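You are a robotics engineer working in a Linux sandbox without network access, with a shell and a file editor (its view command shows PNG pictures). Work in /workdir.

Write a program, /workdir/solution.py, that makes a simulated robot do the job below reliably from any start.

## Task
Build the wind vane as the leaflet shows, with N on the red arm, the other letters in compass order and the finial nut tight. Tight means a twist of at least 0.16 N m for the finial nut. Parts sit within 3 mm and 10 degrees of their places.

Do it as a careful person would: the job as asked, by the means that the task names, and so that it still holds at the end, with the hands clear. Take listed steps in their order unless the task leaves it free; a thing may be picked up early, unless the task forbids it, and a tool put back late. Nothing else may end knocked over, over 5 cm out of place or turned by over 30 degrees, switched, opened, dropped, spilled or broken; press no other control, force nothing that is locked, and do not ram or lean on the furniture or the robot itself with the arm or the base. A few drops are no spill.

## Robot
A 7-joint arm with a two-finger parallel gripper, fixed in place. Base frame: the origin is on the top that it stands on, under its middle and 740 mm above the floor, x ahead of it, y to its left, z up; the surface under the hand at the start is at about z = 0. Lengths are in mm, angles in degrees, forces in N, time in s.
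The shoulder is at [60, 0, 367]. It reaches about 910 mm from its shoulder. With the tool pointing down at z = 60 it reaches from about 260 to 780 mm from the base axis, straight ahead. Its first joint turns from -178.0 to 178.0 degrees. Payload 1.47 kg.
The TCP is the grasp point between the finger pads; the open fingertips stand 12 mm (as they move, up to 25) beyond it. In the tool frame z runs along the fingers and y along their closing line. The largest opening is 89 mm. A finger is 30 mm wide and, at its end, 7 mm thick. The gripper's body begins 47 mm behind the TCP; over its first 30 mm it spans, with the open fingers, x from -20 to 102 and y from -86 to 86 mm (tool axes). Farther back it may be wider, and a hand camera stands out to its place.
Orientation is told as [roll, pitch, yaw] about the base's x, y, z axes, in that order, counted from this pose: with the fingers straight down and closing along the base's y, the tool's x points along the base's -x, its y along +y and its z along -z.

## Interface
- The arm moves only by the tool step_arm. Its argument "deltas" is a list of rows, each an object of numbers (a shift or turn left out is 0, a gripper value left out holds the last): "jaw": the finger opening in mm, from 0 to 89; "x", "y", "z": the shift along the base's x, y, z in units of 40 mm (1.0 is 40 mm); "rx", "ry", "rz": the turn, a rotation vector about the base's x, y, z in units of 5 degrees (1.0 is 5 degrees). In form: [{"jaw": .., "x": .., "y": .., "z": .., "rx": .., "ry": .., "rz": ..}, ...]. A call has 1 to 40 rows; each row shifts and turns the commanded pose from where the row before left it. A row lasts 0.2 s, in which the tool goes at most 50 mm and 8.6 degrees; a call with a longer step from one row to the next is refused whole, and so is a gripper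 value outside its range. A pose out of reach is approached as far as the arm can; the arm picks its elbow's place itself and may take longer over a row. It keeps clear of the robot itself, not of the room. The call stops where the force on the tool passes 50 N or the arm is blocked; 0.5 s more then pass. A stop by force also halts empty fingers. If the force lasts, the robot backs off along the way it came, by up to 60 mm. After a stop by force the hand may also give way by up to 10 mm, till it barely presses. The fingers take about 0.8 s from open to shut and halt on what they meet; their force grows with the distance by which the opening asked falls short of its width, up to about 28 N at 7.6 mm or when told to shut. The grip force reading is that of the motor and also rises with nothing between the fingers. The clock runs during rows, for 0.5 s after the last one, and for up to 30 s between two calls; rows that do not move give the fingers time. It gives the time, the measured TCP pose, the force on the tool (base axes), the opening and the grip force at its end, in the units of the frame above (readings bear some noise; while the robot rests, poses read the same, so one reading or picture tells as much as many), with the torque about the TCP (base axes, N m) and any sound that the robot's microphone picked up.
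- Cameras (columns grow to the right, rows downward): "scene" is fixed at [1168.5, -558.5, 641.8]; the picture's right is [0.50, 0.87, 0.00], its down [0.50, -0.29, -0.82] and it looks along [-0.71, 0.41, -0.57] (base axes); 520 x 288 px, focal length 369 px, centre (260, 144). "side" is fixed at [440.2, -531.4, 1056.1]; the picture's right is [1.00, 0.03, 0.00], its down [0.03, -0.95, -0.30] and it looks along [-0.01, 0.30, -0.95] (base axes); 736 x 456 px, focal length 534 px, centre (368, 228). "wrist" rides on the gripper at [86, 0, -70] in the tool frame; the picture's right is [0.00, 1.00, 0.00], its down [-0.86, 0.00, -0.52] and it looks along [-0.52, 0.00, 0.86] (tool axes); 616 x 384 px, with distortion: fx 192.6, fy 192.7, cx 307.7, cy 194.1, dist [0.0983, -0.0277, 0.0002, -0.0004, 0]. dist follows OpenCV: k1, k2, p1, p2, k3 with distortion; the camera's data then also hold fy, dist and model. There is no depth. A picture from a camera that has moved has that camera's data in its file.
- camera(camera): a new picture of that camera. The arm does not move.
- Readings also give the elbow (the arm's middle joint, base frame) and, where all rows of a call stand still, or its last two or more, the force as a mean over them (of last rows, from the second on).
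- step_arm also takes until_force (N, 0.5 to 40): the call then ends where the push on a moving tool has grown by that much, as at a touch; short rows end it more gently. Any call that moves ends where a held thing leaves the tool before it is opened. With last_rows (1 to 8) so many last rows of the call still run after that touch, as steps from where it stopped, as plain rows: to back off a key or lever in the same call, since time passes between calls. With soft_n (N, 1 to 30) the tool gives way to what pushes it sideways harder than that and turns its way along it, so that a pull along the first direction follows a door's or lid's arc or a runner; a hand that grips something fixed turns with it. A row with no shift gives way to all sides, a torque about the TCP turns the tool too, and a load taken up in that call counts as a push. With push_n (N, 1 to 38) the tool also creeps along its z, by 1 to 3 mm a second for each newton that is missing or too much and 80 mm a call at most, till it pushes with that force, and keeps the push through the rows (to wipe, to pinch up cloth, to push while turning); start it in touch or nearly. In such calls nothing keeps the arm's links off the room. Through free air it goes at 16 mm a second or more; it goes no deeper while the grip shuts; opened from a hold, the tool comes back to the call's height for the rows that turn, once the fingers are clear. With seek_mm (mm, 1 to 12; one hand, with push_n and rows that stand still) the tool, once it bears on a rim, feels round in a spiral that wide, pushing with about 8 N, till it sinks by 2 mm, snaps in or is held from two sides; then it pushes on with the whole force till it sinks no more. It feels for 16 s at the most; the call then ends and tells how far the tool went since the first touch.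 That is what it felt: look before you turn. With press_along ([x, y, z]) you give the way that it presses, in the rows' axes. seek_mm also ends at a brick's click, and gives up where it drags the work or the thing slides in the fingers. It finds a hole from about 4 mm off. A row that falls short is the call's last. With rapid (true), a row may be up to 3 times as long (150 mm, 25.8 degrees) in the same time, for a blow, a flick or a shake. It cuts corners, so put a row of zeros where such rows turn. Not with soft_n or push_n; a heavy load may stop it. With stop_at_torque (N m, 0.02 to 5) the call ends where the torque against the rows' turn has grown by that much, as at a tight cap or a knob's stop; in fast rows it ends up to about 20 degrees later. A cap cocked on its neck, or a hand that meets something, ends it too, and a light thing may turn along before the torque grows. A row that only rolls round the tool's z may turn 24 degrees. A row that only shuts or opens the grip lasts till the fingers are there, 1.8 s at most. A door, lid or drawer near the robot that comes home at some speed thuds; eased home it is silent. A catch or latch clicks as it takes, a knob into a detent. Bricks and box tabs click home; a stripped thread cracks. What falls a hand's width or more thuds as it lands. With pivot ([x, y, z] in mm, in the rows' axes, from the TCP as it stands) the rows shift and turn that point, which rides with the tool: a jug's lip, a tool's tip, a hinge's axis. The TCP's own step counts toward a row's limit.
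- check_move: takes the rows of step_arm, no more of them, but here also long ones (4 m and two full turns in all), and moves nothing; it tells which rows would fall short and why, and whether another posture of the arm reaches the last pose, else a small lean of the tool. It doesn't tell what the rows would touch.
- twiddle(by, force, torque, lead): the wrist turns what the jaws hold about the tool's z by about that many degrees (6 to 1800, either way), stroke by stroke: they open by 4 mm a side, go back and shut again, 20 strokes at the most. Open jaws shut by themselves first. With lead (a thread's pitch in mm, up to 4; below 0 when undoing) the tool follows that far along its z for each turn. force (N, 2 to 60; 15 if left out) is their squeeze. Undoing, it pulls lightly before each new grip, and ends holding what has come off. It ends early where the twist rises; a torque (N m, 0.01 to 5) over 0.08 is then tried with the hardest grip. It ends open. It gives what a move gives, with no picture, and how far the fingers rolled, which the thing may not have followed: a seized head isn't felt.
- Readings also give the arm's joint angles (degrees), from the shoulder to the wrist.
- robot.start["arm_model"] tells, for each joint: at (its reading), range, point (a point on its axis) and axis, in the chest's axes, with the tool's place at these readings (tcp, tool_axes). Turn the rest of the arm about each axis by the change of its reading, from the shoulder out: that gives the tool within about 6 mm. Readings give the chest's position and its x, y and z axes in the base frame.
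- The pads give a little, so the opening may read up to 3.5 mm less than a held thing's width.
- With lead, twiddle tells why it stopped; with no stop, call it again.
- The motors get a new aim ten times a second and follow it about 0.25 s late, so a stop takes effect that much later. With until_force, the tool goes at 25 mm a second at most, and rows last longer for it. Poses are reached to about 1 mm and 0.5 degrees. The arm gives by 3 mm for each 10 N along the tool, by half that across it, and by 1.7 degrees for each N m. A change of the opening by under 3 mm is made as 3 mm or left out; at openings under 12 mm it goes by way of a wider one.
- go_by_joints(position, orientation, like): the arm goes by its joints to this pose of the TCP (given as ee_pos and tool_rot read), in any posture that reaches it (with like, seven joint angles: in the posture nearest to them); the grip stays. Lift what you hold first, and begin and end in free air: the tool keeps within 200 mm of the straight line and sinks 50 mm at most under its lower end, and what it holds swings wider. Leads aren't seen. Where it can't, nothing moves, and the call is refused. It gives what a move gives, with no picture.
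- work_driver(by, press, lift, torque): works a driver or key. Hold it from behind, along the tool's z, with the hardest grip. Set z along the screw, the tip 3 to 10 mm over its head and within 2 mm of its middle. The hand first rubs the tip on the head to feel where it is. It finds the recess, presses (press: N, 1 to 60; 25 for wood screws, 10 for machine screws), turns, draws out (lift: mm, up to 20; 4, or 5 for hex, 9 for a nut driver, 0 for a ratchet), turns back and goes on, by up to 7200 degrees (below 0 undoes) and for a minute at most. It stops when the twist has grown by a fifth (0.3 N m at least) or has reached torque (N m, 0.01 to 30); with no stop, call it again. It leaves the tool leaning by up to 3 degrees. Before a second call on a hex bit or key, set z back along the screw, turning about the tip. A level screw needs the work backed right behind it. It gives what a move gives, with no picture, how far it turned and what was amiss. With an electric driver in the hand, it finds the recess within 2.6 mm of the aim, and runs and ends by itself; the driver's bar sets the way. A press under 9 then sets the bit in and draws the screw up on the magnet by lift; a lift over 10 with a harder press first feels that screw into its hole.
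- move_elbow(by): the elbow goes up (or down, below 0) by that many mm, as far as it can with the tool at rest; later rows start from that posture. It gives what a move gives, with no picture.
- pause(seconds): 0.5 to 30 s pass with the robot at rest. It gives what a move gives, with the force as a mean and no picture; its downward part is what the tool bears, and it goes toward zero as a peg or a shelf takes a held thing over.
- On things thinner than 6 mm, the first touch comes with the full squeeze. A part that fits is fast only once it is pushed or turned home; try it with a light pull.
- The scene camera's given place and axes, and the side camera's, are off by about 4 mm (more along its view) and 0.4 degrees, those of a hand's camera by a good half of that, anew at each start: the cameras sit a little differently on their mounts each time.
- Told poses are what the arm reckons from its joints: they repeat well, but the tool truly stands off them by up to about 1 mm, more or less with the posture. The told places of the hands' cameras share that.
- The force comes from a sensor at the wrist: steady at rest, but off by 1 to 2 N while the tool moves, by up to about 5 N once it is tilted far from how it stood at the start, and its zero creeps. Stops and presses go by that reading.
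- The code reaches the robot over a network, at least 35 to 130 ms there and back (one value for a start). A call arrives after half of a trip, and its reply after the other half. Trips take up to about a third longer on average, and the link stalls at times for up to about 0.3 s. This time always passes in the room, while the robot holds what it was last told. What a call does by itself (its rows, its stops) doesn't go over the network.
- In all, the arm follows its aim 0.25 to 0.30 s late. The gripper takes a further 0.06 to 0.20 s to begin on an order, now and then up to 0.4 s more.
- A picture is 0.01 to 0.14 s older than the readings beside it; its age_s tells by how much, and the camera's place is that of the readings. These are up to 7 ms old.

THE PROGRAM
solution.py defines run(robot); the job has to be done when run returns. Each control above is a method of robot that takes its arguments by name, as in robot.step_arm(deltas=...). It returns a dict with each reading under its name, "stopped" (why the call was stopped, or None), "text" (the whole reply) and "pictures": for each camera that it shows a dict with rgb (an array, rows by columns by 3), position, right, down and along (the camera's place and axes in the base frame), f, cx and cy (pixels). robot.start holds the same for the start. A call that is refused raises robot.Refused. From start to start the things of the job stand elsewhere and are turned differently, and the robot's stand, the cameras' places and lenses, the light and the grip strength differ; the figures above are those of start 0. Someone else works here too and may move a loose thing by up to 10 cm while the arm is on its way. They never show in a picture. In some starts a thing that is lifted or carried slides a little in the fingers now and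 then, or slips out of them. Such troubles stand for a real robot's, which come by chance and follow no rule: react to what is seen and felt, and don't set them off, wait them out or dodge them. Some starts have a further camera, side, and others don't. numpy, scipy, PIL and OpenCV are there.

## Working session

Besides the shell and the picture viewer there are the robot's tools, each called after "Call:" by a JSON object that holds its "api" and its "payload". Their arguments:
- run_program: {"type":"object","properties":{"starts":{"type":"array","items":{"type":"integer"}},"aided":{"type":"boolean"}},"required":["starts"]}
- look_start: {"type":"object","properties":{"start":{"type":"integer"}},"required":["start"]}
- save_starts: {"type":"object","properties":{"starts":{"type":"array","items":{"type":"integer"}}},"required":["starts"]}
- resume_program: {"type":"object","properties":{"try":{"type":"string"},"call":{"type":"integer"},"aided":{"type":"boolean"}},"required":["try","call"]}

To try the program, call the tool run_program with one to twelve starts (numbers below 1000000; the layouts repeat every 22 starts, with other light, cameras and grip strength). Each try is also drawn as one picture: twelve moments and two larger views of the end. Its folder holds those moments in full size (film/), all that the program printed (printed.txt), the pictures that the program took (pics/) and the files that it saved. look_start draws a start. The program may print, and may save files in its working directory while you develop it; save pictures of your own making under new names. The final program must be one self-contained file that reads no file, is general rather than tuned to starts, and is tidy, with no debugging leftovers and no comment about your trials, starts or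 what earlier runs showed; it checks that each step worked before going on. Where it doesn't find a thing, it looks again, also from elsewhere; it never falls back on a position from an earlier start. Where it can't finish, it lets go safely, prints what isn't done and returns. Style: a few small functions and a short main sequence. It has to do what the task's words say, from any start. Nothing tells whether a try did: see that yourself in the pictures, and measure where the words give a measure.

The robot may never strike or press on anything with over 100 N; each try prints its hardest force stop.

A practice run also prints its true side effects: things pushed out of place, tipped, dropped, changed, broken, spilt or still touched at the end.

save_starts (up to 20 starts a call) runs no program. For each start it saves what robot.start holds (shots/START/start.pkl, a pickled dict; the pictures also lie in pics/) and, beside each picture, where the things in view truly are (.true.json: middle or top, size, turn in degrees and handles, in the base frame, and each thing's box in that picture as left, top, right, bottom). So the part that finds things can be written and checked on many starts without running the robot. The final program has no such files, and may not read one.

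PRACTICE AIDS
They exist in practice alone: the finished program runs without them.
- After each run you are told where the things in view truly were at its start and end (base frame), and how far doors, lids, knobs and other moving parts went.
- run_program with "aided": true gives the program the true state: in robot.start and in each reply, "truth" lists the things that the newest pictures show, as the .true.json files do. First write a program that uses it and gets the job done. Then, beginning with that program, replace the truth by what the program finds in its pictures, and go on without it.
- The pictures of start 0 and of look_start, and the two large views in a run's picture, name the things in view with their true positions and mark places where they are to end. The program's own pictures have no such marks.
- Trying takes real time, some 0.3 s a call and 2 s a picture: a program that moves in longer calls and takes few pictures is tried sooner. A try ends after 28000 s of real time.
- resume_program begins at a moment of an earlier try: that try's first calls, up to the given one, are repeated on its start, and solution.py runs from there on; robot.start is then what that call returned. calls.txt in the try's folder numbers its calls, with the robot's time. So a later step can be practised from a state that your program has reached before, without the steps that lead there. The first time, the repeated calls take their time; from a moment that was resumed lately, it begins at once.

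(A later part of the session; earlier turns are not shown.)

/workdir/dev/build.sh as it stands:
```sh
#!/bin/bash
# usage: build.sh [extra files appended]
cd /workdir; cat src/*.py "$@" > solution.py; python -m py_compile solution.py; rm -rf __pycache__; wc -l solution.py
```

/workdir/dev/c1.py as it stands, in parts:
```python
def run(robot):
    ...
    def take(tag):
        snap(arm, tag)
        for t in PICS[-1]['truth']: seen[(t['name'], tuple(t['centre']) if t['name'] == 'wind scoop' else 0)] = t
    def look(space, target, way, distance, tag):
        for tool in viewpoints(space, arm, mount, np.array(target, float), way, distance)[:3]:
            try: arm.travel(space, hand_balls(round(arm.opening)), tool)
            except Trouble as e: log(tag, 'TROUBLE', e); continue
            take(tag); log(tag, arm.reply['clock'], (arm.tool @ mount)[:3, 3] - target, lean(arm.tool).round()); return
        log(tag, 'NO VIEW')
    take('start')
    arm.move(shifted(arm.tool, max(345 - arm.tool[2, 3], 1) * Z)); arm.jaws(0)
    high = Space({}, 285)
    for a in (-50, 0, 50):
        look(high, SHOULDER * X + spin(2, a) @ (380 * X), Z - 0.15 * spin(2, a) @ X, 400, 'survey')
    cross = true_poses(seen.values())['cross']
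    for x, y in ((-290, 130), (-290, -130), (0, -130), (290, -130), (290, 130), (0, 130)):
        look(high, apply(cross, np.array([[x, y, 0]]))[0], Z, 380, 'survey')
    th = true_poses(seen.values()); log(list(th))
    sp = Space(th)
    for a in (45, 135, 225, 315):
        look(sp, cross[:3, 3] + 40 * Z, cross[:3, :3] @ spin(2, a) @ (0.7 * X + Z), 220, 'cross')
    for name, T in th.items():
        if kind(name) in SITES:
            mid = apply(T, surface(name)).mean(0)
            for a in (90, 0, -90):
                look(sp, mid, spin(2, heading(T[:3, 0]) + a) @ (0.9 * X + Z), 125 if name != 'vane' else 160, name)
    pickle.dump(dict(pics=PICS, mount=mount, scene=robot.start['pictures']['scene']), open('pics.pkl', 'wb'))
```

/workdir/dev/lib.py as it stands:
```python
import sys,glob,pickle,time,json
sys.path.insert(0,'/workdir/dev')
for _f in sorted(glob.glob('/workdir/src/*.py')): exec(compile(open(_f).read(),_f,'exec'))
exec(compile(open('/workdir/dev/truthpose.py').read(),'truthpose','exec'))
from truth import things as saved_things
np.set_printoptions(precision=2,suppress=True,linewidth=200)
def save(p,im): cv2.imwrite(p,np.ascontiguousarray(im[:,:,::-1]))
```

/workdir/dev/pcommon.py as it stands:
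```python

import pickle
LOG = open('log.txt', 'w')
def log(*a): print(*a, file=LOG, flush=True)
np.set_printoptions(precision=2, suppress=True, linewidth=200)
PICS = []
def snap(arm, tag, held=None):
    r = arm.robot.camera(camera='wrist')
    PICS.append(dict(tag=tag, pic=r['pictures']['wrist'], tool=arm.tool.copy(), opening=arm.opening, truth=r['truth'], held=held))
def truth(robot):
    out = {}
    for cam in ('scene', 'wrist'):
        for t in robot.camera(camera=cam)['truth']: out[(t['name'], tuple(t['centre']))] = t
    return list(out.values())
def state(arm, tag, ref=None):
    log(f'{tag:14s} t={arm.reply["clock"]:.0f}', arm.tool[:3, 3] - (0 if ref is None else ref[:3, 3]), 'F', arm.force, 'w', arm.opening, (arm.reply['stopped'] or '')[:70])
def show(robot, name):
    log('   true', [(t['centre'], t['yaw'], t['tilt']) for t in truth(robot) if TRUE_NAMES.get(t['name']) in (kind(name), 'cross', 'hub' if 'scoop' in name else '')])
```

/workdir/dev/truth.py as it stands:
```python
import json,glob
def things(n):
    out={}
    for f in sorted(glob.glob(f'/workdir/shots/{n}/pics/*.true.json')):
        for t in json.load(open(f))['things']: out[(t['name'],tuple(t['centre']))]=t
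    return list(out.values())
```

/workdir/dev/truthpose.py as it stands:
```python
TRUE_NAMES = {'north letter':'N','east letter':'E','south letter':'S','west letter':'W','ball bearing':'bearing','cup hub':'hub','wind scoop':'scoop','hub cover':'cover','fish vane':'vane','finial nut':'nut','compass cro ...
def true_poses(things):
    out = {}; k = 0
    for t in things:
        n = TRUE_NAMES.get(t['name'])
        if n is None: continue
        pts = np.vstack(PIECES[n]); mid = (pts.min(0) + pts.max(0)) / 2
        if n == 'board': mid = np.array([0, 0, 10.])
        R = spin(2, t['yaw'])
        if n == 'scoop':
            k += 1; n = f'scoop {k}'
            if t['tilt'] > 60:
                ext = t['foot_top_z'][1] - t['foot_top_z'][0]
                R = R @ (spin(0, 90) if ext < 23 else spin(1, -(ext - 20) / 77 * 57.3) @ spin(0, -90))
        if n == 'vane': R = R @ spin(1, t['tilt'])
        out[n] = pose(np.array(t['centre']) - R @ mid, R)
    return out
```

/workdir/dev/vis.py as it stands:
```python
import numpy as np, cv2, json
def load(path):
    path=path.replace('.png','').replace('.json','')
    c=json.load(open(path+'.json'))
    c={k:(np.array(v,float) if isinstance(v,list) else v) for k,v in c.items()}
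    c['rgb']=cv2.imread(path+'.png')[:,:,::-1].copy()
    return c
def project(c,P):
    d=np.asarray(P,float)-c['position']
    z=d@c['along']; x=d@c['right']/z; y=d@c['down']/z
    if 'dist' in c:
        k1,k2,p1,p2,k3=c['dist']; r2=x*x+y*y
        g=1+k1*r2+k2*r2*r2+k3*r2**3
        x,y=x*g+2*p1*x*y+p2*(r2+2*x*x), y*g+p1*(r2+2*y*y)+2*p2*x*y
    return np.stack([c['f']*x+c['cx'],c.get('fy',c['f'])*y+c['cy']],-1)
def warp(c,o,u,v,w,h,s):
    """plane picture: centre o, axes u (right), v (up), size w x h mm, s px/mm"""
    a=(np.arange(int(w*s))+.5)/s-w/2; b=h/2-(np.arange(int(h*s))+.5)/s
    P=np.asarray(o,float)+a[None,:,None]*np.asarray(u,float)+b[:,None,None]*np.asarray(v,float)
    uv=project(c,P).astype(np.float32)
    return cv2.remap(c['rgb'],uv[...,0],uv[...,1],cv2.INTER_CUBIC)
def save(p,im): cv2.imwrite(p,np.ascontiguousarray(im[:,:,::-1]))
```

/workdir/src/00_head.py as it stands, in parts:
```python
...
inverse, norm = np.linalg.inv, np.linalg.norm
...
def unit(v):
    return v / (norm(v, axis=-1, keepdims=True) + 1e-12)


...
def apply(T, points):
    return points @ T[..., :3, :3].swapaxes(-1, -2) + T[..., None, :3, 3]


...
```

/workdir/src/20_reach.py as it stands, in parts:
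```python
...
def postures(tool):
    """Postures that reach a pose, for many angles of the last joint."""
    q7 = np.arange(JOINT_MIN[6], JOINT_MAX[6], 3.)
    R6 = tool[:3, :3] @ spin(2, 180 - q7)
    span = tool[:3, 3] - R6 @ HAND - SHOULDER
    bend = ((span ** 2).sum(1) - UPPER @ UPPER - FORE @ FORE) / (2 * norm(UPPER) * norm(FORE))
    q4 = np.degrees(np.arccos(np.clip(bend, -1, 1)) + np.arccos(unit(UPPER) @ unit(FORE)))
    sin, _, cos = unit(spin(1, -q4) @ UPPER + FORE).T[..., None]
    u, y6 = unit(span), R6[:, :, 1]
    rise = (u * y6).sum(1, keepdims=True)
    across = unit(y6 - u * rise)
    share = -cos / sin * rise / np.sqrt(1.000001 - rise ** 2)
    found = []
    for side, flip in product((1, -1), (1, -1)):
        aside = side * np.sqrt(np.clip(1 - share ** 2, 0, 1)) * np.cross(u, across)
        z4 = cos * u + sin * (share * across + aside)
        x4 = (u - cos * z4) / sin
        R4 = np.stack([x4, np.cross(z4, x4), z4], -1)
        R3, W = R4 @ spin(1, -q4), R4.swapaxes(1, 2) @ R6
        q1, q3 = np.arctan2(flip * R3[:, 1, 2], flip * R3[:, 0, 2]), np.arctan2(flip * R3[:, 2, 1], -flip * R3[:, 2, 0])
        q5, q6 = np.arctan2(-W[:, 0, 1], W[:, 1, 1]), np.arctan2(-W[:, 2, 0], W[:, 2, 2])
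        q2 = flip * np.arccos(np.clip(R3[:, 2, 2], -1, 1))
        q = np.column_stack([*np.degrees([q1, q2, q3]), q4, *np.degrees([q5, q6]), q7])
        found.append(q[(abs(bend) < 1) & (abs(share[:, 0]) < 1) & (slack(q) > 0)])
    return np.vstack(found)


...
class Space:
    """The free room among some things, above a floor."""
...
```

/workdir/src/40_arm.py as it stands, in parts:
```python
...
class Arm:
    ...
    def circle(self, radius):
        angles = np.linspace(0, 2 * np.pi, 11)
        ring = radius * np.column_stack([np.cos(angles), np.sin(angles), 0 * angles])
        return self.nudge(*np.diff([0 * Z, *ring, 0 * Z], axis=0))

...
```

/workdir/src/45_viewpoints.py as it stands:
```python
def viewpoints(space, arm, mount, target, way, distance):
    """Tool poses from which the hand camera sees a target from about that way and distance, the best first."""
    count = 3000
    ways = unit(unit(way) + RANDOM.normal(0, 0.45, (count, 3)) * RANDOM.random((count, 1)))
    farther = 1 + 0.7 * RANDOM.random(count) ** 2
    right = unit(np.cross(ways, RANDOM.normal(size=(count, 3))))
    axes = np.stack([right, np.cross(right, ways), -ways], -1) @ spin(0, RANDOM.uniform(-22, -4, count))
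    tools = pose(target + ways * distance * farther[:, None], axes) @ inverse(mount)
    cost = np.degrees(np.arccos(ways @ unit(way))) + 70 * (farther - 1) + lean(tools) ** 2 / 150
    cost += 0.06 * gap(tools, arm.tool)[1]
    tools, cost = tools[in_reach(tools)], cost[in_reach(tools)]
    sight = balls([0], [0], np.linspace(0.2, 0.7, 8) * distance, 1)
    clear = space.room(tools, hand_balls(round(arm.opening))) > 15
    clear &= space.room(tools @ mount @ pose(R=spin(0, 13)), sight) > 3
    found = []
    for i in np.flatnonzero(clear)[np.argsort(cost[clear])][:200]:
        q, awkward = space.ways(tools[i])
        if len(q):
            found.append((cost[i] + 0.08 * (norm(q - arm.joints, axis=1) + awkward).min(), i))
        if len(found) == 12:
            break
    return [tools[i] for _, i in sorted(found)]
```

View /tmp/a.png

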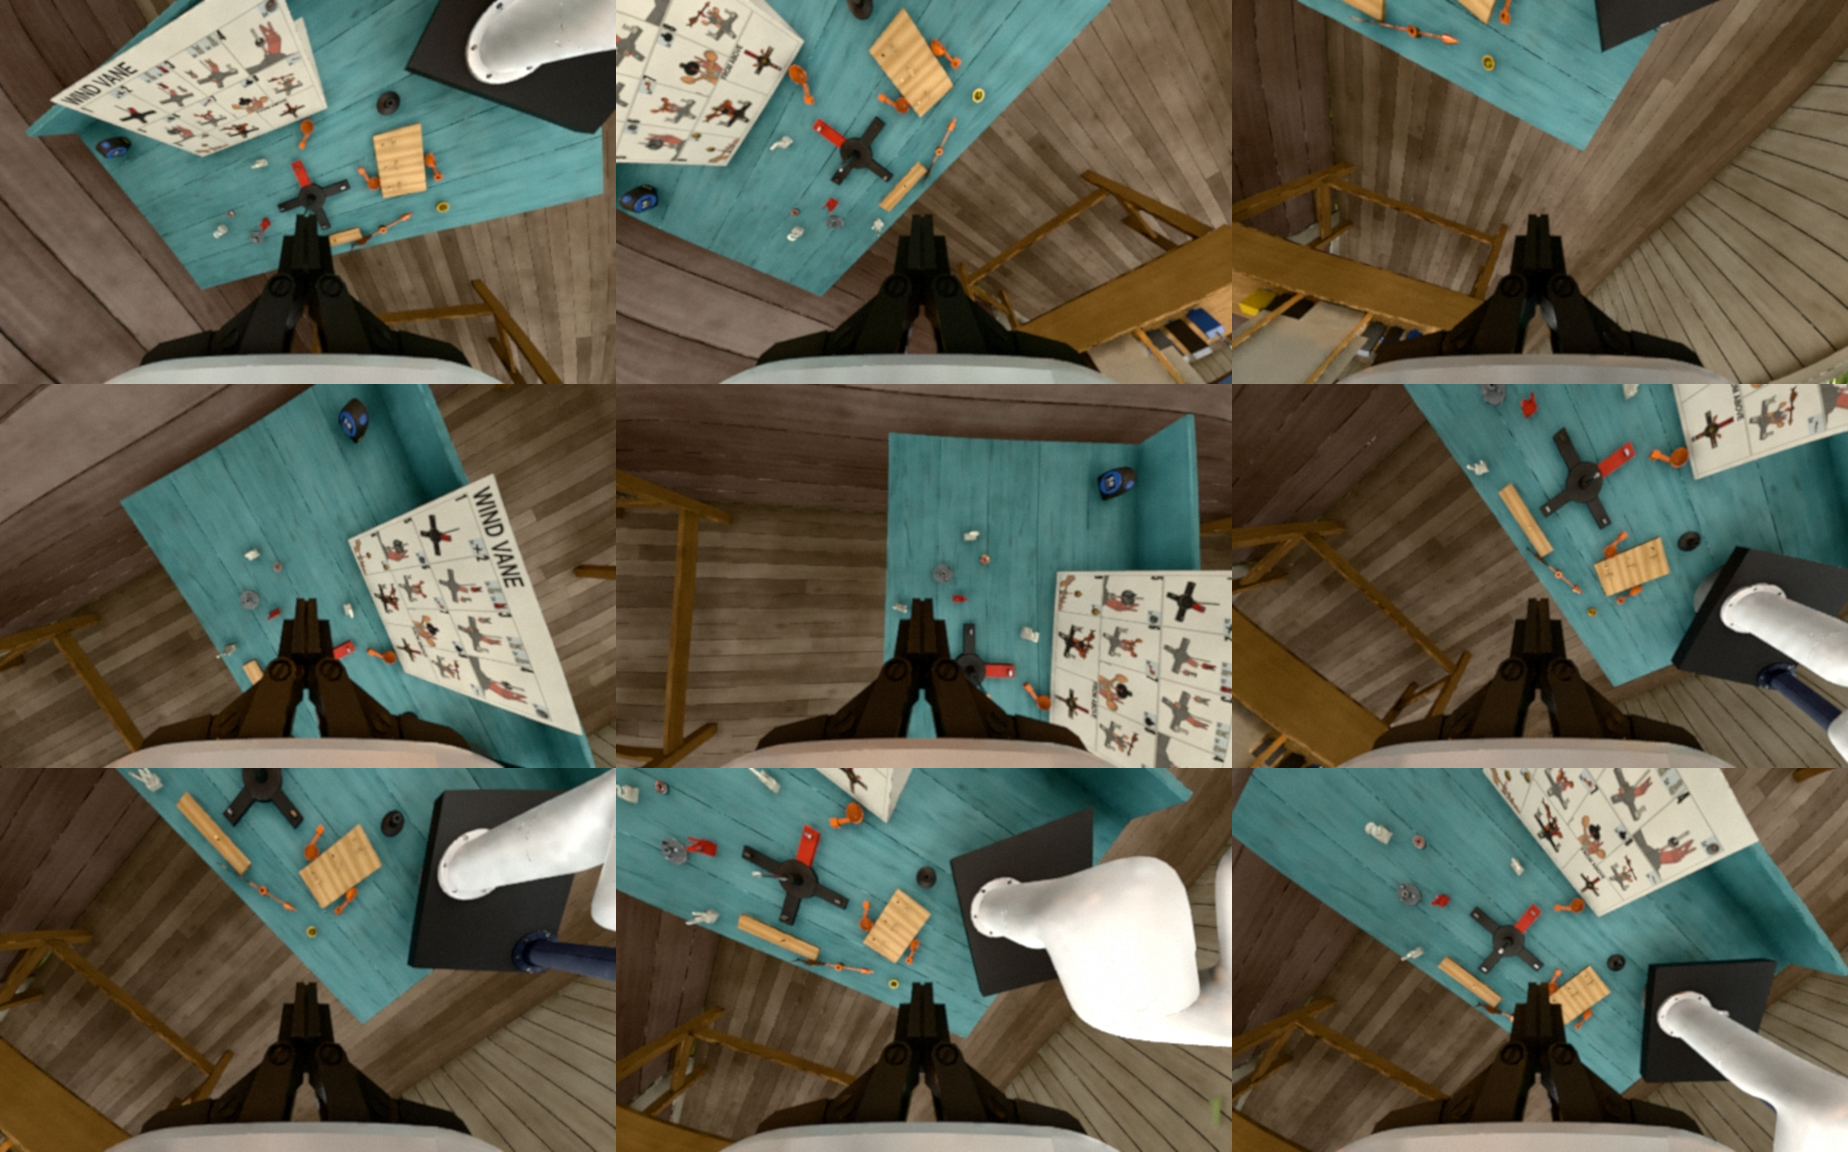

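```bash
cd /workdir && grep -h "NO VIEW\|TROUBLE" runs/022_*/log.txt; python - <<'E'
s=open('/workdir/src/20_reach.py').read()
s=s.replace("np.sqrt(1.000001 - rise ** 2)","np.sqrt(np.maximum(1 - rise ** 2, 1e-9))")
open('/workdir/src/20_reach.py','w').write(s)
s=open('/workdir/src/45_viewpoints.py').read()
s=s.replace("count = 3000","count = 1500").replace("len(found) == 12","len(found) == 6")
open('/workdir/src/45_viewpoints.py','w').write(s)
s=open('/workdir/dev/c1.py').read()
a=s.index("    cross = true_poses"); b=s.index("    th = true_poses")
s=s[:a]+'''        for t in robot.camera(camera='scene')['truth']: seen[(t['name'], tuple(t['centre']) if t['name'] == 'wind scoop' else 0)] = t
    cross = true_poses(seen.values())['cross']
    for x in (-120, 120):
        look(high, apply(cross, np.array([[x, 300, 80]]))[0], cross[:3, :3] @ (Z - 0.6 * Y), 380, 'survey')
    th = true_poses(seen.values())
    low = Space({k: th[k] for k in ('cross', 'leaflet')}, 110)
    for x, y in ((-110, 130), (-330, 130), (-330, -120), (-110, -120), (110, -120), (330, -120), (330, 130), (110, 130)):
        look(low, apply(cross, np.array([[x, y, 0]]))[0], cross[:3, :3] @ (Z - 0.25 * Y * np.sign(y)), 250, 'low')
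'''+s[b:]
s=s.replace("opening=arm.opening","opening=arm.opening")
s=s.replace("scene=robot.start['pictures']['scene']","seen=list(seen.values())")
s=s.replace("        snap(arm, tag)\n","        snap(arm, tag); PICS[-1]['joints'] = arm.joints\n")
open('/workdir/dev/c1.py','w').write(s)
E
dev/build.sh dev/truthpose.py dev/pcommon.py dev/c1.py
```

```text
survey TROUBLE the arm was blocked (upper arm on something outside); the commanded pose is now the measured one
survey TROUBLE the arm was blocked (upper arm on something outside); the commanded pose is now the measured one
hub TROUBLE the robot refuses every way
hub TROUBLE the robot refuses every way
cover TROUBLE the robot refuses every way
642 solution.py
```

Call:
{"api": "run_program", "payload": {"starts": [22,24,26,33,38,39,41,32], "aided": true}}

```text
start 22: the program ran to its end; ended at 231 s after 160 calls; force stops 0; side effects: none; picture: runs/023_start22/film.png
truly, at the start (base frame, mm): north letter middle [247.0, -95.0, 27.0], turned -136.0 degrees; east letter middle [208.0, -215.0, 27.0], turned 151.0 degrees; south letter middle [294.0, -231.0, 27.0], turned 45.0 degrees; west letter middle [290.0, 53.0, 27.0], turned 64.0 degrees; ball bearing middle [88.0, -291.0, 5.0], turned -33.0 degrees; cup hub middle [249.0, -26.0, 11.0], turned -86.0 degrees; wind scoop middle [561.0, -293.0, 9.0], turned 103.0 degrees; wind scoop middle [703.0, -302.0, 25.0], turned 78.0 degrees; wind scoop middle [765.0, 49.0, 9.0], turned -12.0 degrees; hub cover middle [643.0, 15.0, 15.0], turned -147.0 degrees; fish vane middle [380.0, -289.0, 32.0], turned 172.0 degrees; finial nut middle [779.0, -233.0, 14.0], turned 165.0 degrees; vane rest middle [441.0, -286.0, 12.0], turned -7.0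 degrees; compass cross middle [450.0, -115.0, 73.0], turned 0.0 degrees
truly, at the end (base frame, mm): north letter middle [247.0, -95.0, 27.0], turned -136.0 degrees; east letter middle [208.0, -215.0, 27.0], turned 151.0 degrees; south letter middle [294.0, -231.0, 27.0], turned 45.0 degrees; west letter middle [290.0, 53.0, 27.0], turned 64.0 degrees; ball bearing middle [88.0, -291.0, 5.0], turned -33.0 degrees; cup hub middle [249.0, -26.0, 11.0], turned -86.0 degrees; wind scoop middle [561.0, -293.0, 9.0], turned 103.0 degrees; wind scoop middle [703.0, -302.0, 25.0], turned 78.0 degrees; wind scoop middle [765.0, 49.0, 9.0], turned -12.0 degrees; hub cover middle [643.0, 15.0, 15.0], turned -147.0 degrees; fish vane middle [380.0, -289.0, 32.0], turned 172.0 degrees; finial nut middle [779.0, -233.0, 14.0], turned 165.0 degrees; cup board middle [655.0, -205.0, 10.0], turned -4.0 degrees; vane rest middle [441.0, -286.0, 12.0], turned -7.0 degrees; compass cross middle [450.0, -115.0, 73.0], turned 0.0 degrees

start 24: the program ran to its end; ended at 253 s after 167 calls; force stops 0; side effects: none; picture: runs/023_start24/film.png
truly, at the start (base frame, mm): north letter middle [664.0, -315.0, 27.0], turned -137.0 degrees; east letter middle [464.0, -387.0, 27.0], turned -56.0 degrees; south letter middle [766.0, -462.0, 27.0], turned 47.0 degrees; west letter middle [759.0, -182.0, 27.0], turned -152.0 degrees; ball bearing middle [691.0, -447.0, 5.0], turned 106.0 degrees; cup hub middle [745.0, -333.0, 11.0], turned 14.0 degrees; wind scoop middle [293.0, 57.0, 16.0], turned -131.0 degrees; wind scoop middle [376.0, -69.0, 9.0], turned 55.0 degrees; wind scoop middle [332.0, -290.0, 9.0], turned 170.0 degrees; hub cover middle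 [194.0, -117.0, 15.0], turned -65.0 degrees; fish vane middle [521.0, 35.0, 20.0], turned 152.0 degrees; finial nut middle [379.0, 143.0, 14.0], turned -63.0 degrees; compass cross middle [506.0, -202.0, 73.0], turned 135.0 degrees; cup board middle [313.0, -17.0, 10.0], turned 127.0 degrees; leaflet middle [313.0, -477.0, 133.0], turned 130.0 degrees; vane rest middle [627.0, -82.0, 12.0], turned 135.0 degrees
truly, at the end (base frame, mm): north letter middle [664.0, -315.0, 27.0], turned -137.0 degrees; east letter middle [464.0, -387.0, 27.0], turned -56.0 degrees; south letter middle [766.0, -462.0, 27.0], turned 47.0 degrees; west letter middle [759.0, -182.0, 27.0], turned -152.0 degrees; ball bearing middle [691.0, -447.0, 5.0], turned 106.0 degrees; cup hub middle [745.0, -333.0, 11.0], turned 14.0 degrees; wind scoop middle [293.0, 57.0, 16.0], turned -131.0 degrees; wind scoop middle [376.0, -69.0, 9.0], turned 55.0 degrees; wind scoop middle [332.0, -290.0, 9.0], turned 170.0 degrees; hub cover middle [194.0, -117.0, 15.0], turned -65.0 degrees; fish vane middle [521.0, 35.0, 20.0], turned 152.0 degrees; finial nut middle [379.0, 143.0, 14.0], turned -63.0 degrees; cup board middle [313.0, -17.0, 10.0], turned 127.0 degrees; vane rest middle [627.0, -82.0, 12.0], turned 135.0 degrees; compass cross middle [506.0, -202.0, 73.0], turned 135.0 degrees

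start 26: the program crashed; ended at 17 s after 16 calls; force stops 0; side effects: none; picture: runs/023_start26/film.png
truly, at the start (base frame, mm): north letter middle [650.0, 354.0, 27.0], turned 2.0 degrees; east letter middle [598.0, 483.0, 27.0], turned 133.0 degrees; south letter middle [491.0, 523.0, 27.0], turned -99.0 degrees; west letter middle [684.0, 401.0, 27.0], turned -60.0 degrees; ball bearing middle [425.0, 101.0, 5.0], turned 6.0 degrees; cup hub middle [582.0, 558.0, 11.0], turned 114.0 degrees; wind scoop middle [290.0, -3.0, 9.0], turned 146.0 degrees; wind scoop middle [306.0, 102.0, 30.0], turned 170.0 degrees; wind scoop middle [208.0, 45.0, 9.0], turned -137.0 degrees; hub cover middle [452.0, 27.0, 15.0], turned -79.0 degrees; fish vane middle [287.0, 347.0, 32.0], turned 42.0 degrees; finial nut middle [284.0, 262.0, 14.0], turned 68.0 degrees; leaflet middle [755.0, 64.0, 133.0], turned -136.0 degrees; cup board middle [256.0, 134.0, 10.0], turned -128.0 degrees
truly, at the end (base frame, mm): north letter middle [650.0, 354.0, 27.0], turned 2.0 degrees; east letter middle [598.0, 483.0, 27.0], turned 133.0 degrees; south letter middle [491.0, 523.0, 27.0], turned -99.0 degrees; west letter middle [684.0, 401.0, 27.0], turned -60.0 degrees; ball bearing middle [425.0, 101.0, 5.0], turned 6.0 degrees; cup hub middle [582.0, 558.0, 11.0], turned 114.0 degrees; wind scoop middle [290.0, -3.0, 9.0], turned 146.0 degrees; wind scoop middle [306.0, 102.0, 30.0], turned 170.0 degrees; wind scoop middle [208.0, 45.0, 9.0], turned -137.0 degrees; hub cover middle [452.0, 27.0, 15.0], turned -79.0 degrees; fish vane middle [287.0, 347.0, 32.0], turned 42.0 degrees; finial nut middle [284.0, 262.0, 14.0], turned 68.0 degrees
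Traceback (most recent call last):
  File "solution.py", line 626, in run
    cross = true_poses(seen.values())['cross']
            ~~~~~~~~~~~~~~~~~~~~~~~~~^^^^^^^^^
KeyError: 'cross'

start 33: the program ran to its end; ended at 256 s after 173 calls; force stops 0; side effects: none; picture: runs/023_start33/film.png
truly, at the start (base frame, mm): north letter middle [249.0, -140.0, 27.0], turned 115.0 degrees; east letter middle [112.0, -195.0, 27.0], turned -89.0 degrees; south letter middle [313.0, -122.0, 27.0], turned 119.0 degrees; west letter middle [215.0, -78.0, 27.0], turned -61.0 degrees; ball bearing middle [196.0, 128.0, 5.0], turned -9.0 degrees; cup hub middle [220.0, -205.0, 11.0], turned 109.0 degrees; wind scoop middle [716.0, 153.0, 10.0], turned 72.0 degrees; wind scoop middle [300.0, 139.0, 15.0], turned 26.0 degrees; wind scoop middle [533.0, 226.0, 30.0], turned -114.0 degrees; hub cover middle [509.0, 329.0, 15.0], turned -39.0 degrees; fish vane middle [371.0, -230.0, 20.0], turned 51.0 degrees; finial nut middle [576.0, 398.0, 14.0], turned -166.0 degrees; cup board middle [602.0, 210.0, 10.0], turned 69.0 degrees; leaflet middle [249.0, 366.0, 133.0], turned 69.0 degrees; compass cross middle [364.0, 60.0, 73.0], turned 45.0 degrees; vane rest middle [448.0, -98.0, 12.0], turned 45.0 degrees
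truly, at the end (base frame, mm): north letter middle [249.0, -140.0, 27.0], turned 115.0 degrees; east letter middle [112.0, -195.0, 27.0], turned -89.0 degrees; south letter middle [313.0, -122.0, 27.0], turned 119.0 degrees; west letter middle [215.0, -78.0, 27.0], turned -61.0 degrees; ball bearing middle [196.0, 128.0, 5.0], turned -9.0 degrees; cup hub middle [220.0, -205.0, 11.0], turned 109.0 degrees; wind scoop middle [716.0, 153.0, 10.0], turned 72.0 degrees; wind scoop middle [300.0, 139.0, 15.0], turned 26.0 degrees; wind scoop middle [533.0, 226.0, 30.0], turned -114.0 degrees; hub cover middle [509.0, 329.0, 15.0], turned -39.0 degrees; fish vane middle [371.0, -230.0, 20.0], turned 51.0 degrees; finial nut middle [576.0, 398.0, 14.0], turned -166.0 degrees; cup board middle [602.0, 210.0, 10.0], turned 69.0 degrees; leaflet middle [249.0, 366.0, 133.0], turned 69.0 degrees; compass cross middle [364.0, 60.0, 73.0], turned 45.0 degrees

start 38: the program ran to its end; ended at 222 s after 168 calls; force stops 0; side effects: none; picture: runs/023_start38/film.png
truly, at the start (base frame, mm): north letter middle [349.0, 48.0, 27.0], turned 52.0 degrees; east letter middle [203.0, -34.0, 27.0], turned -136.0 degrees; south letter middle [283.0, 91.0, 27.0], turned -3.0 degrees; west letter middle [348.0, -34.0, 27.0], turned 127.0 degrees; ball bearing middle [394.0, 341.0, 5.0], turned -82.0 degrees; cup hub middle [177.0, 108.0, 11.0], turned 36.0 degrees; wind scoop middle [732.0, 240.0, 21.0], turned -142.0 degrees; wind scoop middle [741.0, 397.0, 10.0], turned 135.0 degrees; wind scoop middle [568.0, 562.0, 9.0], turned 76.0 degrees; hub cover middle [463.0, 507.0, 15.0], turned -127.0 degrees; fish vane middle [585.0, 37.0, 32.0],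 turned 50.0 degrees; finial nut middle [469.0, 417.0, 14.0], turned 161.0 degrees; leaflet middle [241.0, 368.0, 133.0], turned 53.0 degrees; compass cross middle [470.0, 166.0, 73.0], turned 45.0 degrees
truly, at the end (base frame, mm): north letter middle [349.0, 48.0, 27.0], turned 52.0 degrees; east letter middle [203.0, -34.0, 27.0], turned -136.0 degrees; south letter middle [283.0, 91.0, 27.0], turned -3.0 degrees; west letter middle [348.0, -34.0, 27.0], turned 127.0 degrees; ball bearing middle [394.0, 341.0, 5.0], turned -82.0 degrees; cup hub middle [177.0, 108.0, 11.0], turned 36.0 degrees; wind scoop middle [732.0, 240.0, 21.0], turned -142.0 degrees; wind scoop middle [741.0, 397.0, 10.0], turned 135.0 degrees; wind scoop middle [568.0, 562.0, 9.0], turned 76.0 degrees; hub cover middle [463.0, 507.0, 15.0], turned -127.0 degrees; fish vane middle [585.0, 37.0, 32.0], turned 50.0 degrees; finial nut middle [469.0, 417.0, 14.0], turned 161.0 degrees; leaflet middle [241.0, 368.0, 133.0], turned 53.0 degrees; compass cross middle [470.0, 166.0, 73.0], turned 45.0 degrees; cup board middle [716.0, 280.0, 10.0], turned 36.0 degrees; vane rest middle [585.0, 37.0, 12.0], turned 50.0 degrees

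start 39: the program ran to its end; ended at 211 s after 179 calls; force stops 0; side effects: none; picture: runs/023_start39/film.png
truly, at the start (base frame, mm): north letter middle [293.0, 37.0, 27.0], turned -72.0 degrees; east letter middle [368.0, -33.0, 27.0], turned -103.0 degrees; south letter middle [203.0, -69.0, 27.0], turned 19.0 degrees; west letter middle [269.0, 258.0, 27.0], turned 16.0 degrees; ball bearing middle [248.0, -39.0, 5.0], turned -16.0 degrees; cup hub middle [220.0, 79.0, 11.0], turned 170.0 degrees; wind scoop middle [574.0, 280.0, 29.0], turned 71.0 degrees; wind scoop middle [645.0, 132.0, 9.0], turned -179.0 degrees; wind scoop middle [601.0, 486.0, 9.0], turned -5.0 degrees; hub cover middle [356.0, 556.0, 15.0], turned 117.0 degrees; fish vane middle [514.0, 36.0, 32.0], turned 48.0 degrees; finial nut middle [514.0, 455.0, 14.0], turned 85.0 degrees; leaflet middle [151.0, 415.0, 133.0], turned 46.0 degrees; compass cross middle [399.0, 166.0, 73.0], turned 45.0 degrees; cup board middle [569.0, 300.0, 10.0], turned 58.0 degrees; vane rest middle [513.0, 36.0, 12.0], turned 48.0 degrees
truly, at the end (base frame, mm): north letter middle [293.0, 37.0, 27.0], turned -72.0 degrees; east letter middle [368.0, -33.0, 27.0], turned -103.0 degrees; south letter middle [203.0, -69.0, 27.0], turned 19.0 degrees; west letter middle [269.0, 258.0, 27.0], turned 16.0 degrees; ball bearing middle [248.0, -39.0, 5.0], turned -16.0 degrees; cup hub middle [220.0, 79.0, 11.0], turned 170.0 degrees; wind scoop middle [574.0, 280.0, 29.0], turned 71.0 degrees; wind scoop middle [645.0, 132.0, 9.0], turned -179.0 degrees; wind scoop middle [601.0, 486.0, 9.0], turned -5.0 degrees; hub cover middle [423.0, 597.0, 15.0], turned 117.0 degrees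; fish vane middle [514.0, 36.0, 32.0], turned 48.0 degrees; finial nut middle [514.0, 455.0, 14.0], turned 85.0 degrees; cup board middle [569.0, 300.0, 10.0], turned 58.0 degrees; compass cross middle [399.0, 166.0, 73.0], turned 45.0 degrees; leaflet middle [151.0, 415.0, 133.0], turned 46.0 degrees; vane rest middle [513.0, 36.0, 12.0], turned 48.0 degrees

start 41: the program ran to its end; ended at 231 s after 169 calls; force stops 0; side effects: none; picture: runs/023_start41/film.png
truly, at the start (base frame, mm): north letter middle [731.0, -85.0, 27.0], turned -154.0 degrees; east letter middle [688.0, -298.0, 27.0], turned 122.0 degrees; south letter middle [807.0, 59.0, 27.0], turned 60.0 degrees; west letter middle [735.0, -203.0, 27.0], turned -71.0 degrees; ball bearing middle [730.0, 58.0, 5.0], turned -43.0 degrees; cup hub middle [759.0, -12.0, 11.0], turned 16.0 degrees; wind scoop middle [483.0, -302.0, 9.0], turned -169.0 degrees; wind scoop middle [189.0, -178.0, 9.0], turned 104.0 degrees; wind scoop middle [343.0, -124.0, 21.0], turned 22.0 degrees; hub cover middle [377.0, -312.0, 15.0], turned -101.0 degrees; fish vane middle [456.0, 56.0, 32.0], turned 170.0 degrees; finial nut middle [211.0, -304.0, 14.0], turned 162.0 degrees; cup board middle [277.0, -115.0, 10.0], turned -174.0 degrees; compass cross middle [550.0, -135.0, 73.0], turned -180.0 degrees
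truly, at the end (base frame, mm): north letter middle [731.0, -85.0, 27.0], turned -154.0 degrees; east letter middle [688.0, -298.0, 27.0], turned 122.0 degrees; south letter middle [807.0, 59.0, 27.0], turned 60.0 degrees; west letter middle [735.0, -203.0, 27.0], turned -71.0 degrees; ball bearing middle [730.0, 58.0, 5.0], turned -43.0 degrees; cup hub middle [685.0, -40.0, 11.0], turned 12.0 degrees; wind scoop middle [483.0, -302.0, 9.0], turned -169.0 degrees; wind scoop middle [189.0, -178.0, 9.0], turned 104.0 degrees; wind scoop middle [343.0, -124.0, 21.0], turned 22.0 degrees; hub cover middle [377.0, -312.0, 15.0], turned -101.0 degrees; fish vane middle [456.0, 56.0, 32.0], turned 170.0 degrees; finial nut middle [211.0, -304.0, 14.0], turned 162.0 degrees; cup board middle [277.0, -115.0, 10.0], turned -174.0 degrees; compass cross middle [550.0, -135.0, 73.0], turned -180.0 degrees

start 32: the program ran to its end; ended at 231 s after 167 calls; force stops 0; side effects: none; picture: runs/023_start32/film.png
truly, at the start (base frame, mm): north letter middle [255.0, 88.0, 27.0], turned 129.0 degrees; east letter middle [225.0, -198.0, 27.0], turned -131.0 degrees; south letter middle [328.0, -178.0, 27.0], turned -84.0 degrees; west letter middle [267.0, -102.0, 27.0], turned -2.0 degrees; ball bearing middle [368.0, 292.0, 5.0], turned -109.0 degrees; cup hub middle [423.0, -139.0, 11.0], turned 134.0 degrees; wind scoop middle [541.0, 257.0, 12.0], turned -62.0 degrees; wind scoop middle [614.0, 145.0, 9.0], turned 139.0 degrees; wind scoop middle [576.0, 515.0, 9.0], turned 10.0 degrees; hub cover middle [493.0, 400.0, 15.0], turned 86.0 degrees; fish vane middle [544.0, -9.0, 32.0], turned 35.0 degrees; finial nut middle [743.0, 359.0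, 14.0], turned 60.0 degrees; compass cross middle [435.0, 131.0, 73.0], turned 45.0 degrees; cup board middle [596.0, 291.0, 10.0], turned 39.0 degrees; leaflet middle [250.0, 431.0, 133.0], turned 38.0 degrees; vane rest middle [543.0, -10.0, 12.0], turned 35.0 degrees
truly, at the end (base frame, mm): north letter middle [255.0, 88.0, 27.0], turned 129.0 degrees; east letter middle [225.0, -198.0, 27.0], turned -131.0 degrees; south letter middle [328.0, -178.0, 27.0], turned -84.0 degrees; west letter middle [267.0, -102.0, 27.0], turned -2.0 degrees; ball bearing middle [368.0, 292.0, 5.0], turned -109.0 degrees; cup hub middle [423.0, -139.0, 11.0], turned 134.0 degrees; wind scoop middle [541.0, 257.0, 12.0], turned -62.0 degrees; wind scoop middle [614.0, 145.0, 9.0], turned 139.0 degrees; wind scoop middle [576.0, 515.0, 9.0], turned 10.0 degrees; hub cover middle [493.0, 400.0, 15.0], turned 86.0 degrees; fish vane middle [544.0, -9.0, 32.0], turned 35.0 degrees; finial nut middle [743.0, 359.0, 14.0], turned 60.0 degrees; cup board middle [596.0, 291.0, 10.0], turned 39.0 degrees; compass cross middle [435.0, 131.0, 73.0], turned 45.0 degrees; vane rest middle [543.0, -10.0, 12.0], turned 35.0 degrees
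```

```bash
cd /workdir
grep "NO VIEW\|TROUBLE" runs/023_*/log.txt; head -8 runs/022_start22/log.txt; python - <<'E'
exec(open('/workdir/dev/lib.py').read())
ims=[cv2.imread(f)[:,:,::-1] for f in sorted(glob.glob('runs/022_start22/film/0[0-3]*.png'))]
print(sorted(glob.glob('runs/022_start22/film/*.png')))
save('/tmp/a.png',np.vstack([np.hstack(ims[:2]),np.hstack(ims[2:])]))
E
head -20 runs/022_start22/calls.txt; ls runs/022_start22
```

```text
runs/023_start24/log.txt:S NO VIEW
runs/023_start32/log.txt:E TROUBLE the arm was blocked (forearm on something outside); the commanded pose is now the measured one
runs/023_start33/log.txt:bearing TROUBLE the robot refuses every way
runs/023_start39/log.txt:N TROUBLE the robot refuses every way
runs/023_start39/log.txt:bearing TROUBLE the robot refuses every way
runs/023_start39/log.txt:hub TROUBLE the robot refuses every way
survey 4.7 [-58.29  86.72 570.62] 13.0
survey 7.7 [-85.29  -0.92 573.02] 4.0
survey 13.7 [-63.27 -60.94 572.95] 4.0
survey 15.9 [ -3.81   6.04 560.76] 20.0
survey TROUBLE the arm was blocked (upper arm on something outside); the commanded pose is now the measured one
survey TROUBLE the arm was blocked (upper arm on something outside); the commanded pose is now the measured one
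survey 21.7 [ -3.49   7.2  565.23] 21.0
survey 24.7 [ -2.13  18.3  559.58] 16.0
['runs/022_start22/film/00_0s.png', 'runs/022_start22/film/01_19s.png', 'runs/022_start22/film/02_31s.png', 'runs/022_start22/film/03_52s.png', 'runs/022_start22/film/04_71s.png', 'runs/022_start22/film/05_90s.png', 'runs/022_start22/film/06_100s.png', 'runs/022_start22/film/07_120s.png', 'runs/022_start22/film/08_144s.png', 'runs/022_start22/film/09_173s.png', 'runs/022_start22/film/10_196s.png', 'runs/022_start22/film/11_229s.png']
1 0.1 s camera
2 1.2 s step_arm
3 3.1 s step_arm
4 4.7 s go_by_joints
5 4.8 s camera
6 6.1 s go_by_joints
7 7.7 s go_by_joints
8 7.8 s camera
9 9.7 s go_by_joints
10 11.3 s go_by_joints
11 13.7 s go_by_joints
12 13.8 s camera
13 15.9 s go_by_joints
14 16.0 s camera
15 19.0 s go_by_joints
16 20.1 s go_by_joints
17 21.7 s go_by_joints
18 21.8 s camera
19 23.4 s go_by_joints
20 24.7 s go_by_joints
calls.txt
film
film.png
log.txt
pics
pics.pkl
printed.txt
solution.py
```

```bash
cd /workdir && cat runs/023_start32/log.txt | sed -n 17,28p; grep -n "" runs/023_start32/calls.txt | sed -n 60,80p | cut -d: -f2 | tr '\n' ';'; ls runs/023_start32/film; python - <<'E'
exec(open('/workdir/dev/lib.py').read())
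im=cv2.imread('runs/022_start22/film/01_19s.png')[:,:,::-1]
D=pickle.load(open('runs/023_start32/pics.pkl','rb'))
for p in D['pics'][19:27]: print(p['tag'],p['joints'],p['tool'][:3,3])
save('/tmp/a.png',np.hstack([cv2.resize(i,(640,360)) for i in (im,cv2.imread('runs/023_start32/film/04_%s'%glob.glob('runs/023_start32/film/04_*')[0].split('04_')[1])[:,:,::-1])]))
E
```

```text
cross 60.2 [   1.23 -126.41  184.9 ] 20.0
cross 64.9 [128.61  -5.42 179.35] 14.0
N 71.6 [-64.75 -52.39  92.63] 42.0
N 78.9 [-51.91  66.31  93.34] 30.0
N 83.0 [64.74 53.49 92.64] 42.0
E 88.1 [ 65.88 -53.59  99.92] 27.0
E TROUBLE the arm was blocked (forearm on something outside); the commanded pose is now the measured one
E 100.2 [-55.14 -64.35  92.71] 30.0
E 105.8 [-42.67  44.85 109.59] 9.0
S 109.5 [81.43  7.51 99.61] 30.0
S 117.1 [ 10.29 -84.19  93.54] 35.0
S 122.1 [-83.1  -12.35  93.18] 25.0
60 77.6 s go_by_joints;61 78.9 s go_by_joints;62 79.0 s camera;63 81.7 s go_by_joints;64 83.0 s go_by_joints;65 83.0 s camera;66 84.7 s go_by_joints;67 86.0 s go_by_joints;68 88.1 s go_by_joints;69 88.2 s camera;70 90.8 s go_by_joints;71 92.6 s go_by_joints;72 95.0 s go_by_joints;73 97.1 s go_by_joints;74 99.2 s go_by_joints;75 100.2 s go_by_joints;76 100.2 s camera;77 102.3 s go_by_joints;78 103.9 s go_by_joints;79 105.8 s go_by_joints;80 105.9 s camera;00_0s.png
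01_9s.png
02_22s.png
03_40s.png
04_58s.png
05_76s.png
06_100s.png
07_119s.png
08_142s.png
09_170s.png
10_203s.png
11_231s.png
N [  9.3  51.4  46.9 135.8 111.3 -63.  128.1] [290.9 104.5  68.4]
N [-15.5  65.3  36.8 104.4 148.5 -68.  111.3] [298.8  51.9  51.7]
E [-73.8  41.   23.2 119.8 161.9 -50.6 159.8] [ 195.6 -205.3   88.4]
E [-105.7   61.1   55.7  115.9  147.   -50.7  -44.3] [ 262.7 -213.6   73.1]
E [-105.1   54.4   72.6  155.7   81.1  -54.8   88.3] [ 255.1 -213.8   72.2]
S [-52.3  53.3  30.8 100.9 143.4 -67.4 145.5] [ 311.9 -214.9   94.2]
S [-81.3  20.4  23.9 148.5  32.2  38.9 -54.4] [ 279.9 -180.9   69.1]
S [-63.1  12.8  34.1 152.3 118.8   7.6  17.2] [ 349.9 -168.2   88.4]
```

View /tmp/a.png

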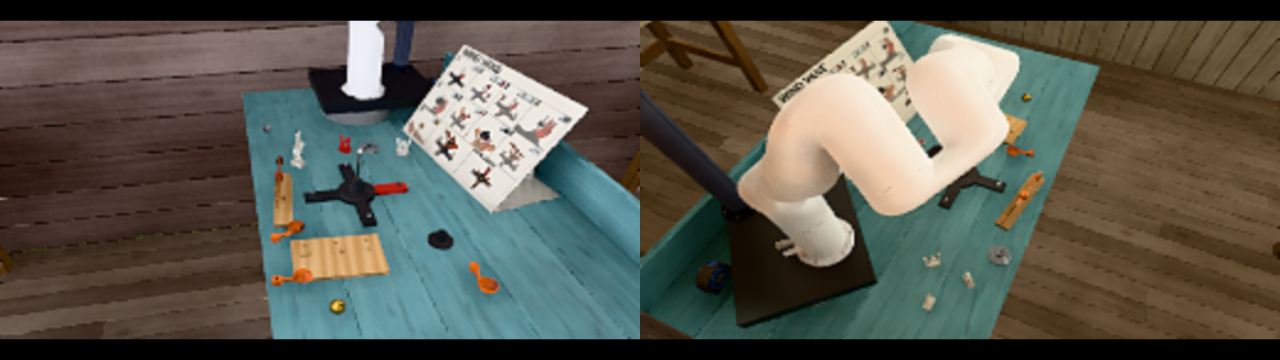

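```bash
cd /workdir && cat > /tmp/b.py <<'E'
exec(open('/workdir/dev/lib.py').read())
import vis
out=[]
for n in (22,24,33,38,41,32):
    D=pickle.load(open(f'runs/023_start{n}/pics.pkl','rb')); th=true_poses(D['seen']); C=th['cross']
    st=[]
    for p in D['pics']:
        if p['tag']!='survey': continue
        c=dict(p['pic']); c['rgb']=c['rgb'].astype(np.float32); c['rgb'][215:,130:490]=np.nan; c['rgb'][[0,-1]]=np.nan; c['rgb'][:,[0,-1]]=np.nan
        a=(np.arange(600)+.5)*3-900; b=700-(np.arange(400)+.5)*3
        P=apply(C,np.dstack([*np.meshgrid(a,b),np.zeros((400,600))]).reshape(-1,3)).reshape(400,600,3)
        uv=vis.project(c,P).astype(np.float32); d=P-c['position']
        im=cv2.remap(c['rgb'],uv[...,0],uv[...,1],cv2.INTER_LINEAR,borderMode=cv2.BORDER_REPLICATE); im[unit(d)@c['along']<.47]=np.nan
        st.append(im)
    im=np.nan_to_num(np.nanmedian(st,0)).astype(np.uint8).copy()
    o=inverse(C)[:2,3]; cv2.circle(im,(int((o[0]+900)/3),int((700-o[1])/3)),5,(255,0,255),-1)
    for x in range(-800,801,200):
        for y in range(-400,601,200): cv2.circle(im,(int((x+900)/3),int((700-y)/3)),2,(255,255,0),-1)
    out.append(im); print(n,o,(inverse(C)@th['leaflet'])[:2,3])
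save('/tmp/a.png',np.vstack([np.hstack(out[:3]),np.hstack(out[3:])]))
E
python /tmp/b.py 2>/dev/null
```

```text
22 [-450.  115.] [-95.23 341.48]
24 [500.63 214.96] [-57.85 332.42]
33 [-299.81  214.96] [134.45 299.06]
38 [-449.72  214.96] [-19.3  306.25]
41 [ 550. -135.] [-117.   321.5]
32 [-400.22  214.96] [ 56.07 345.85]
```

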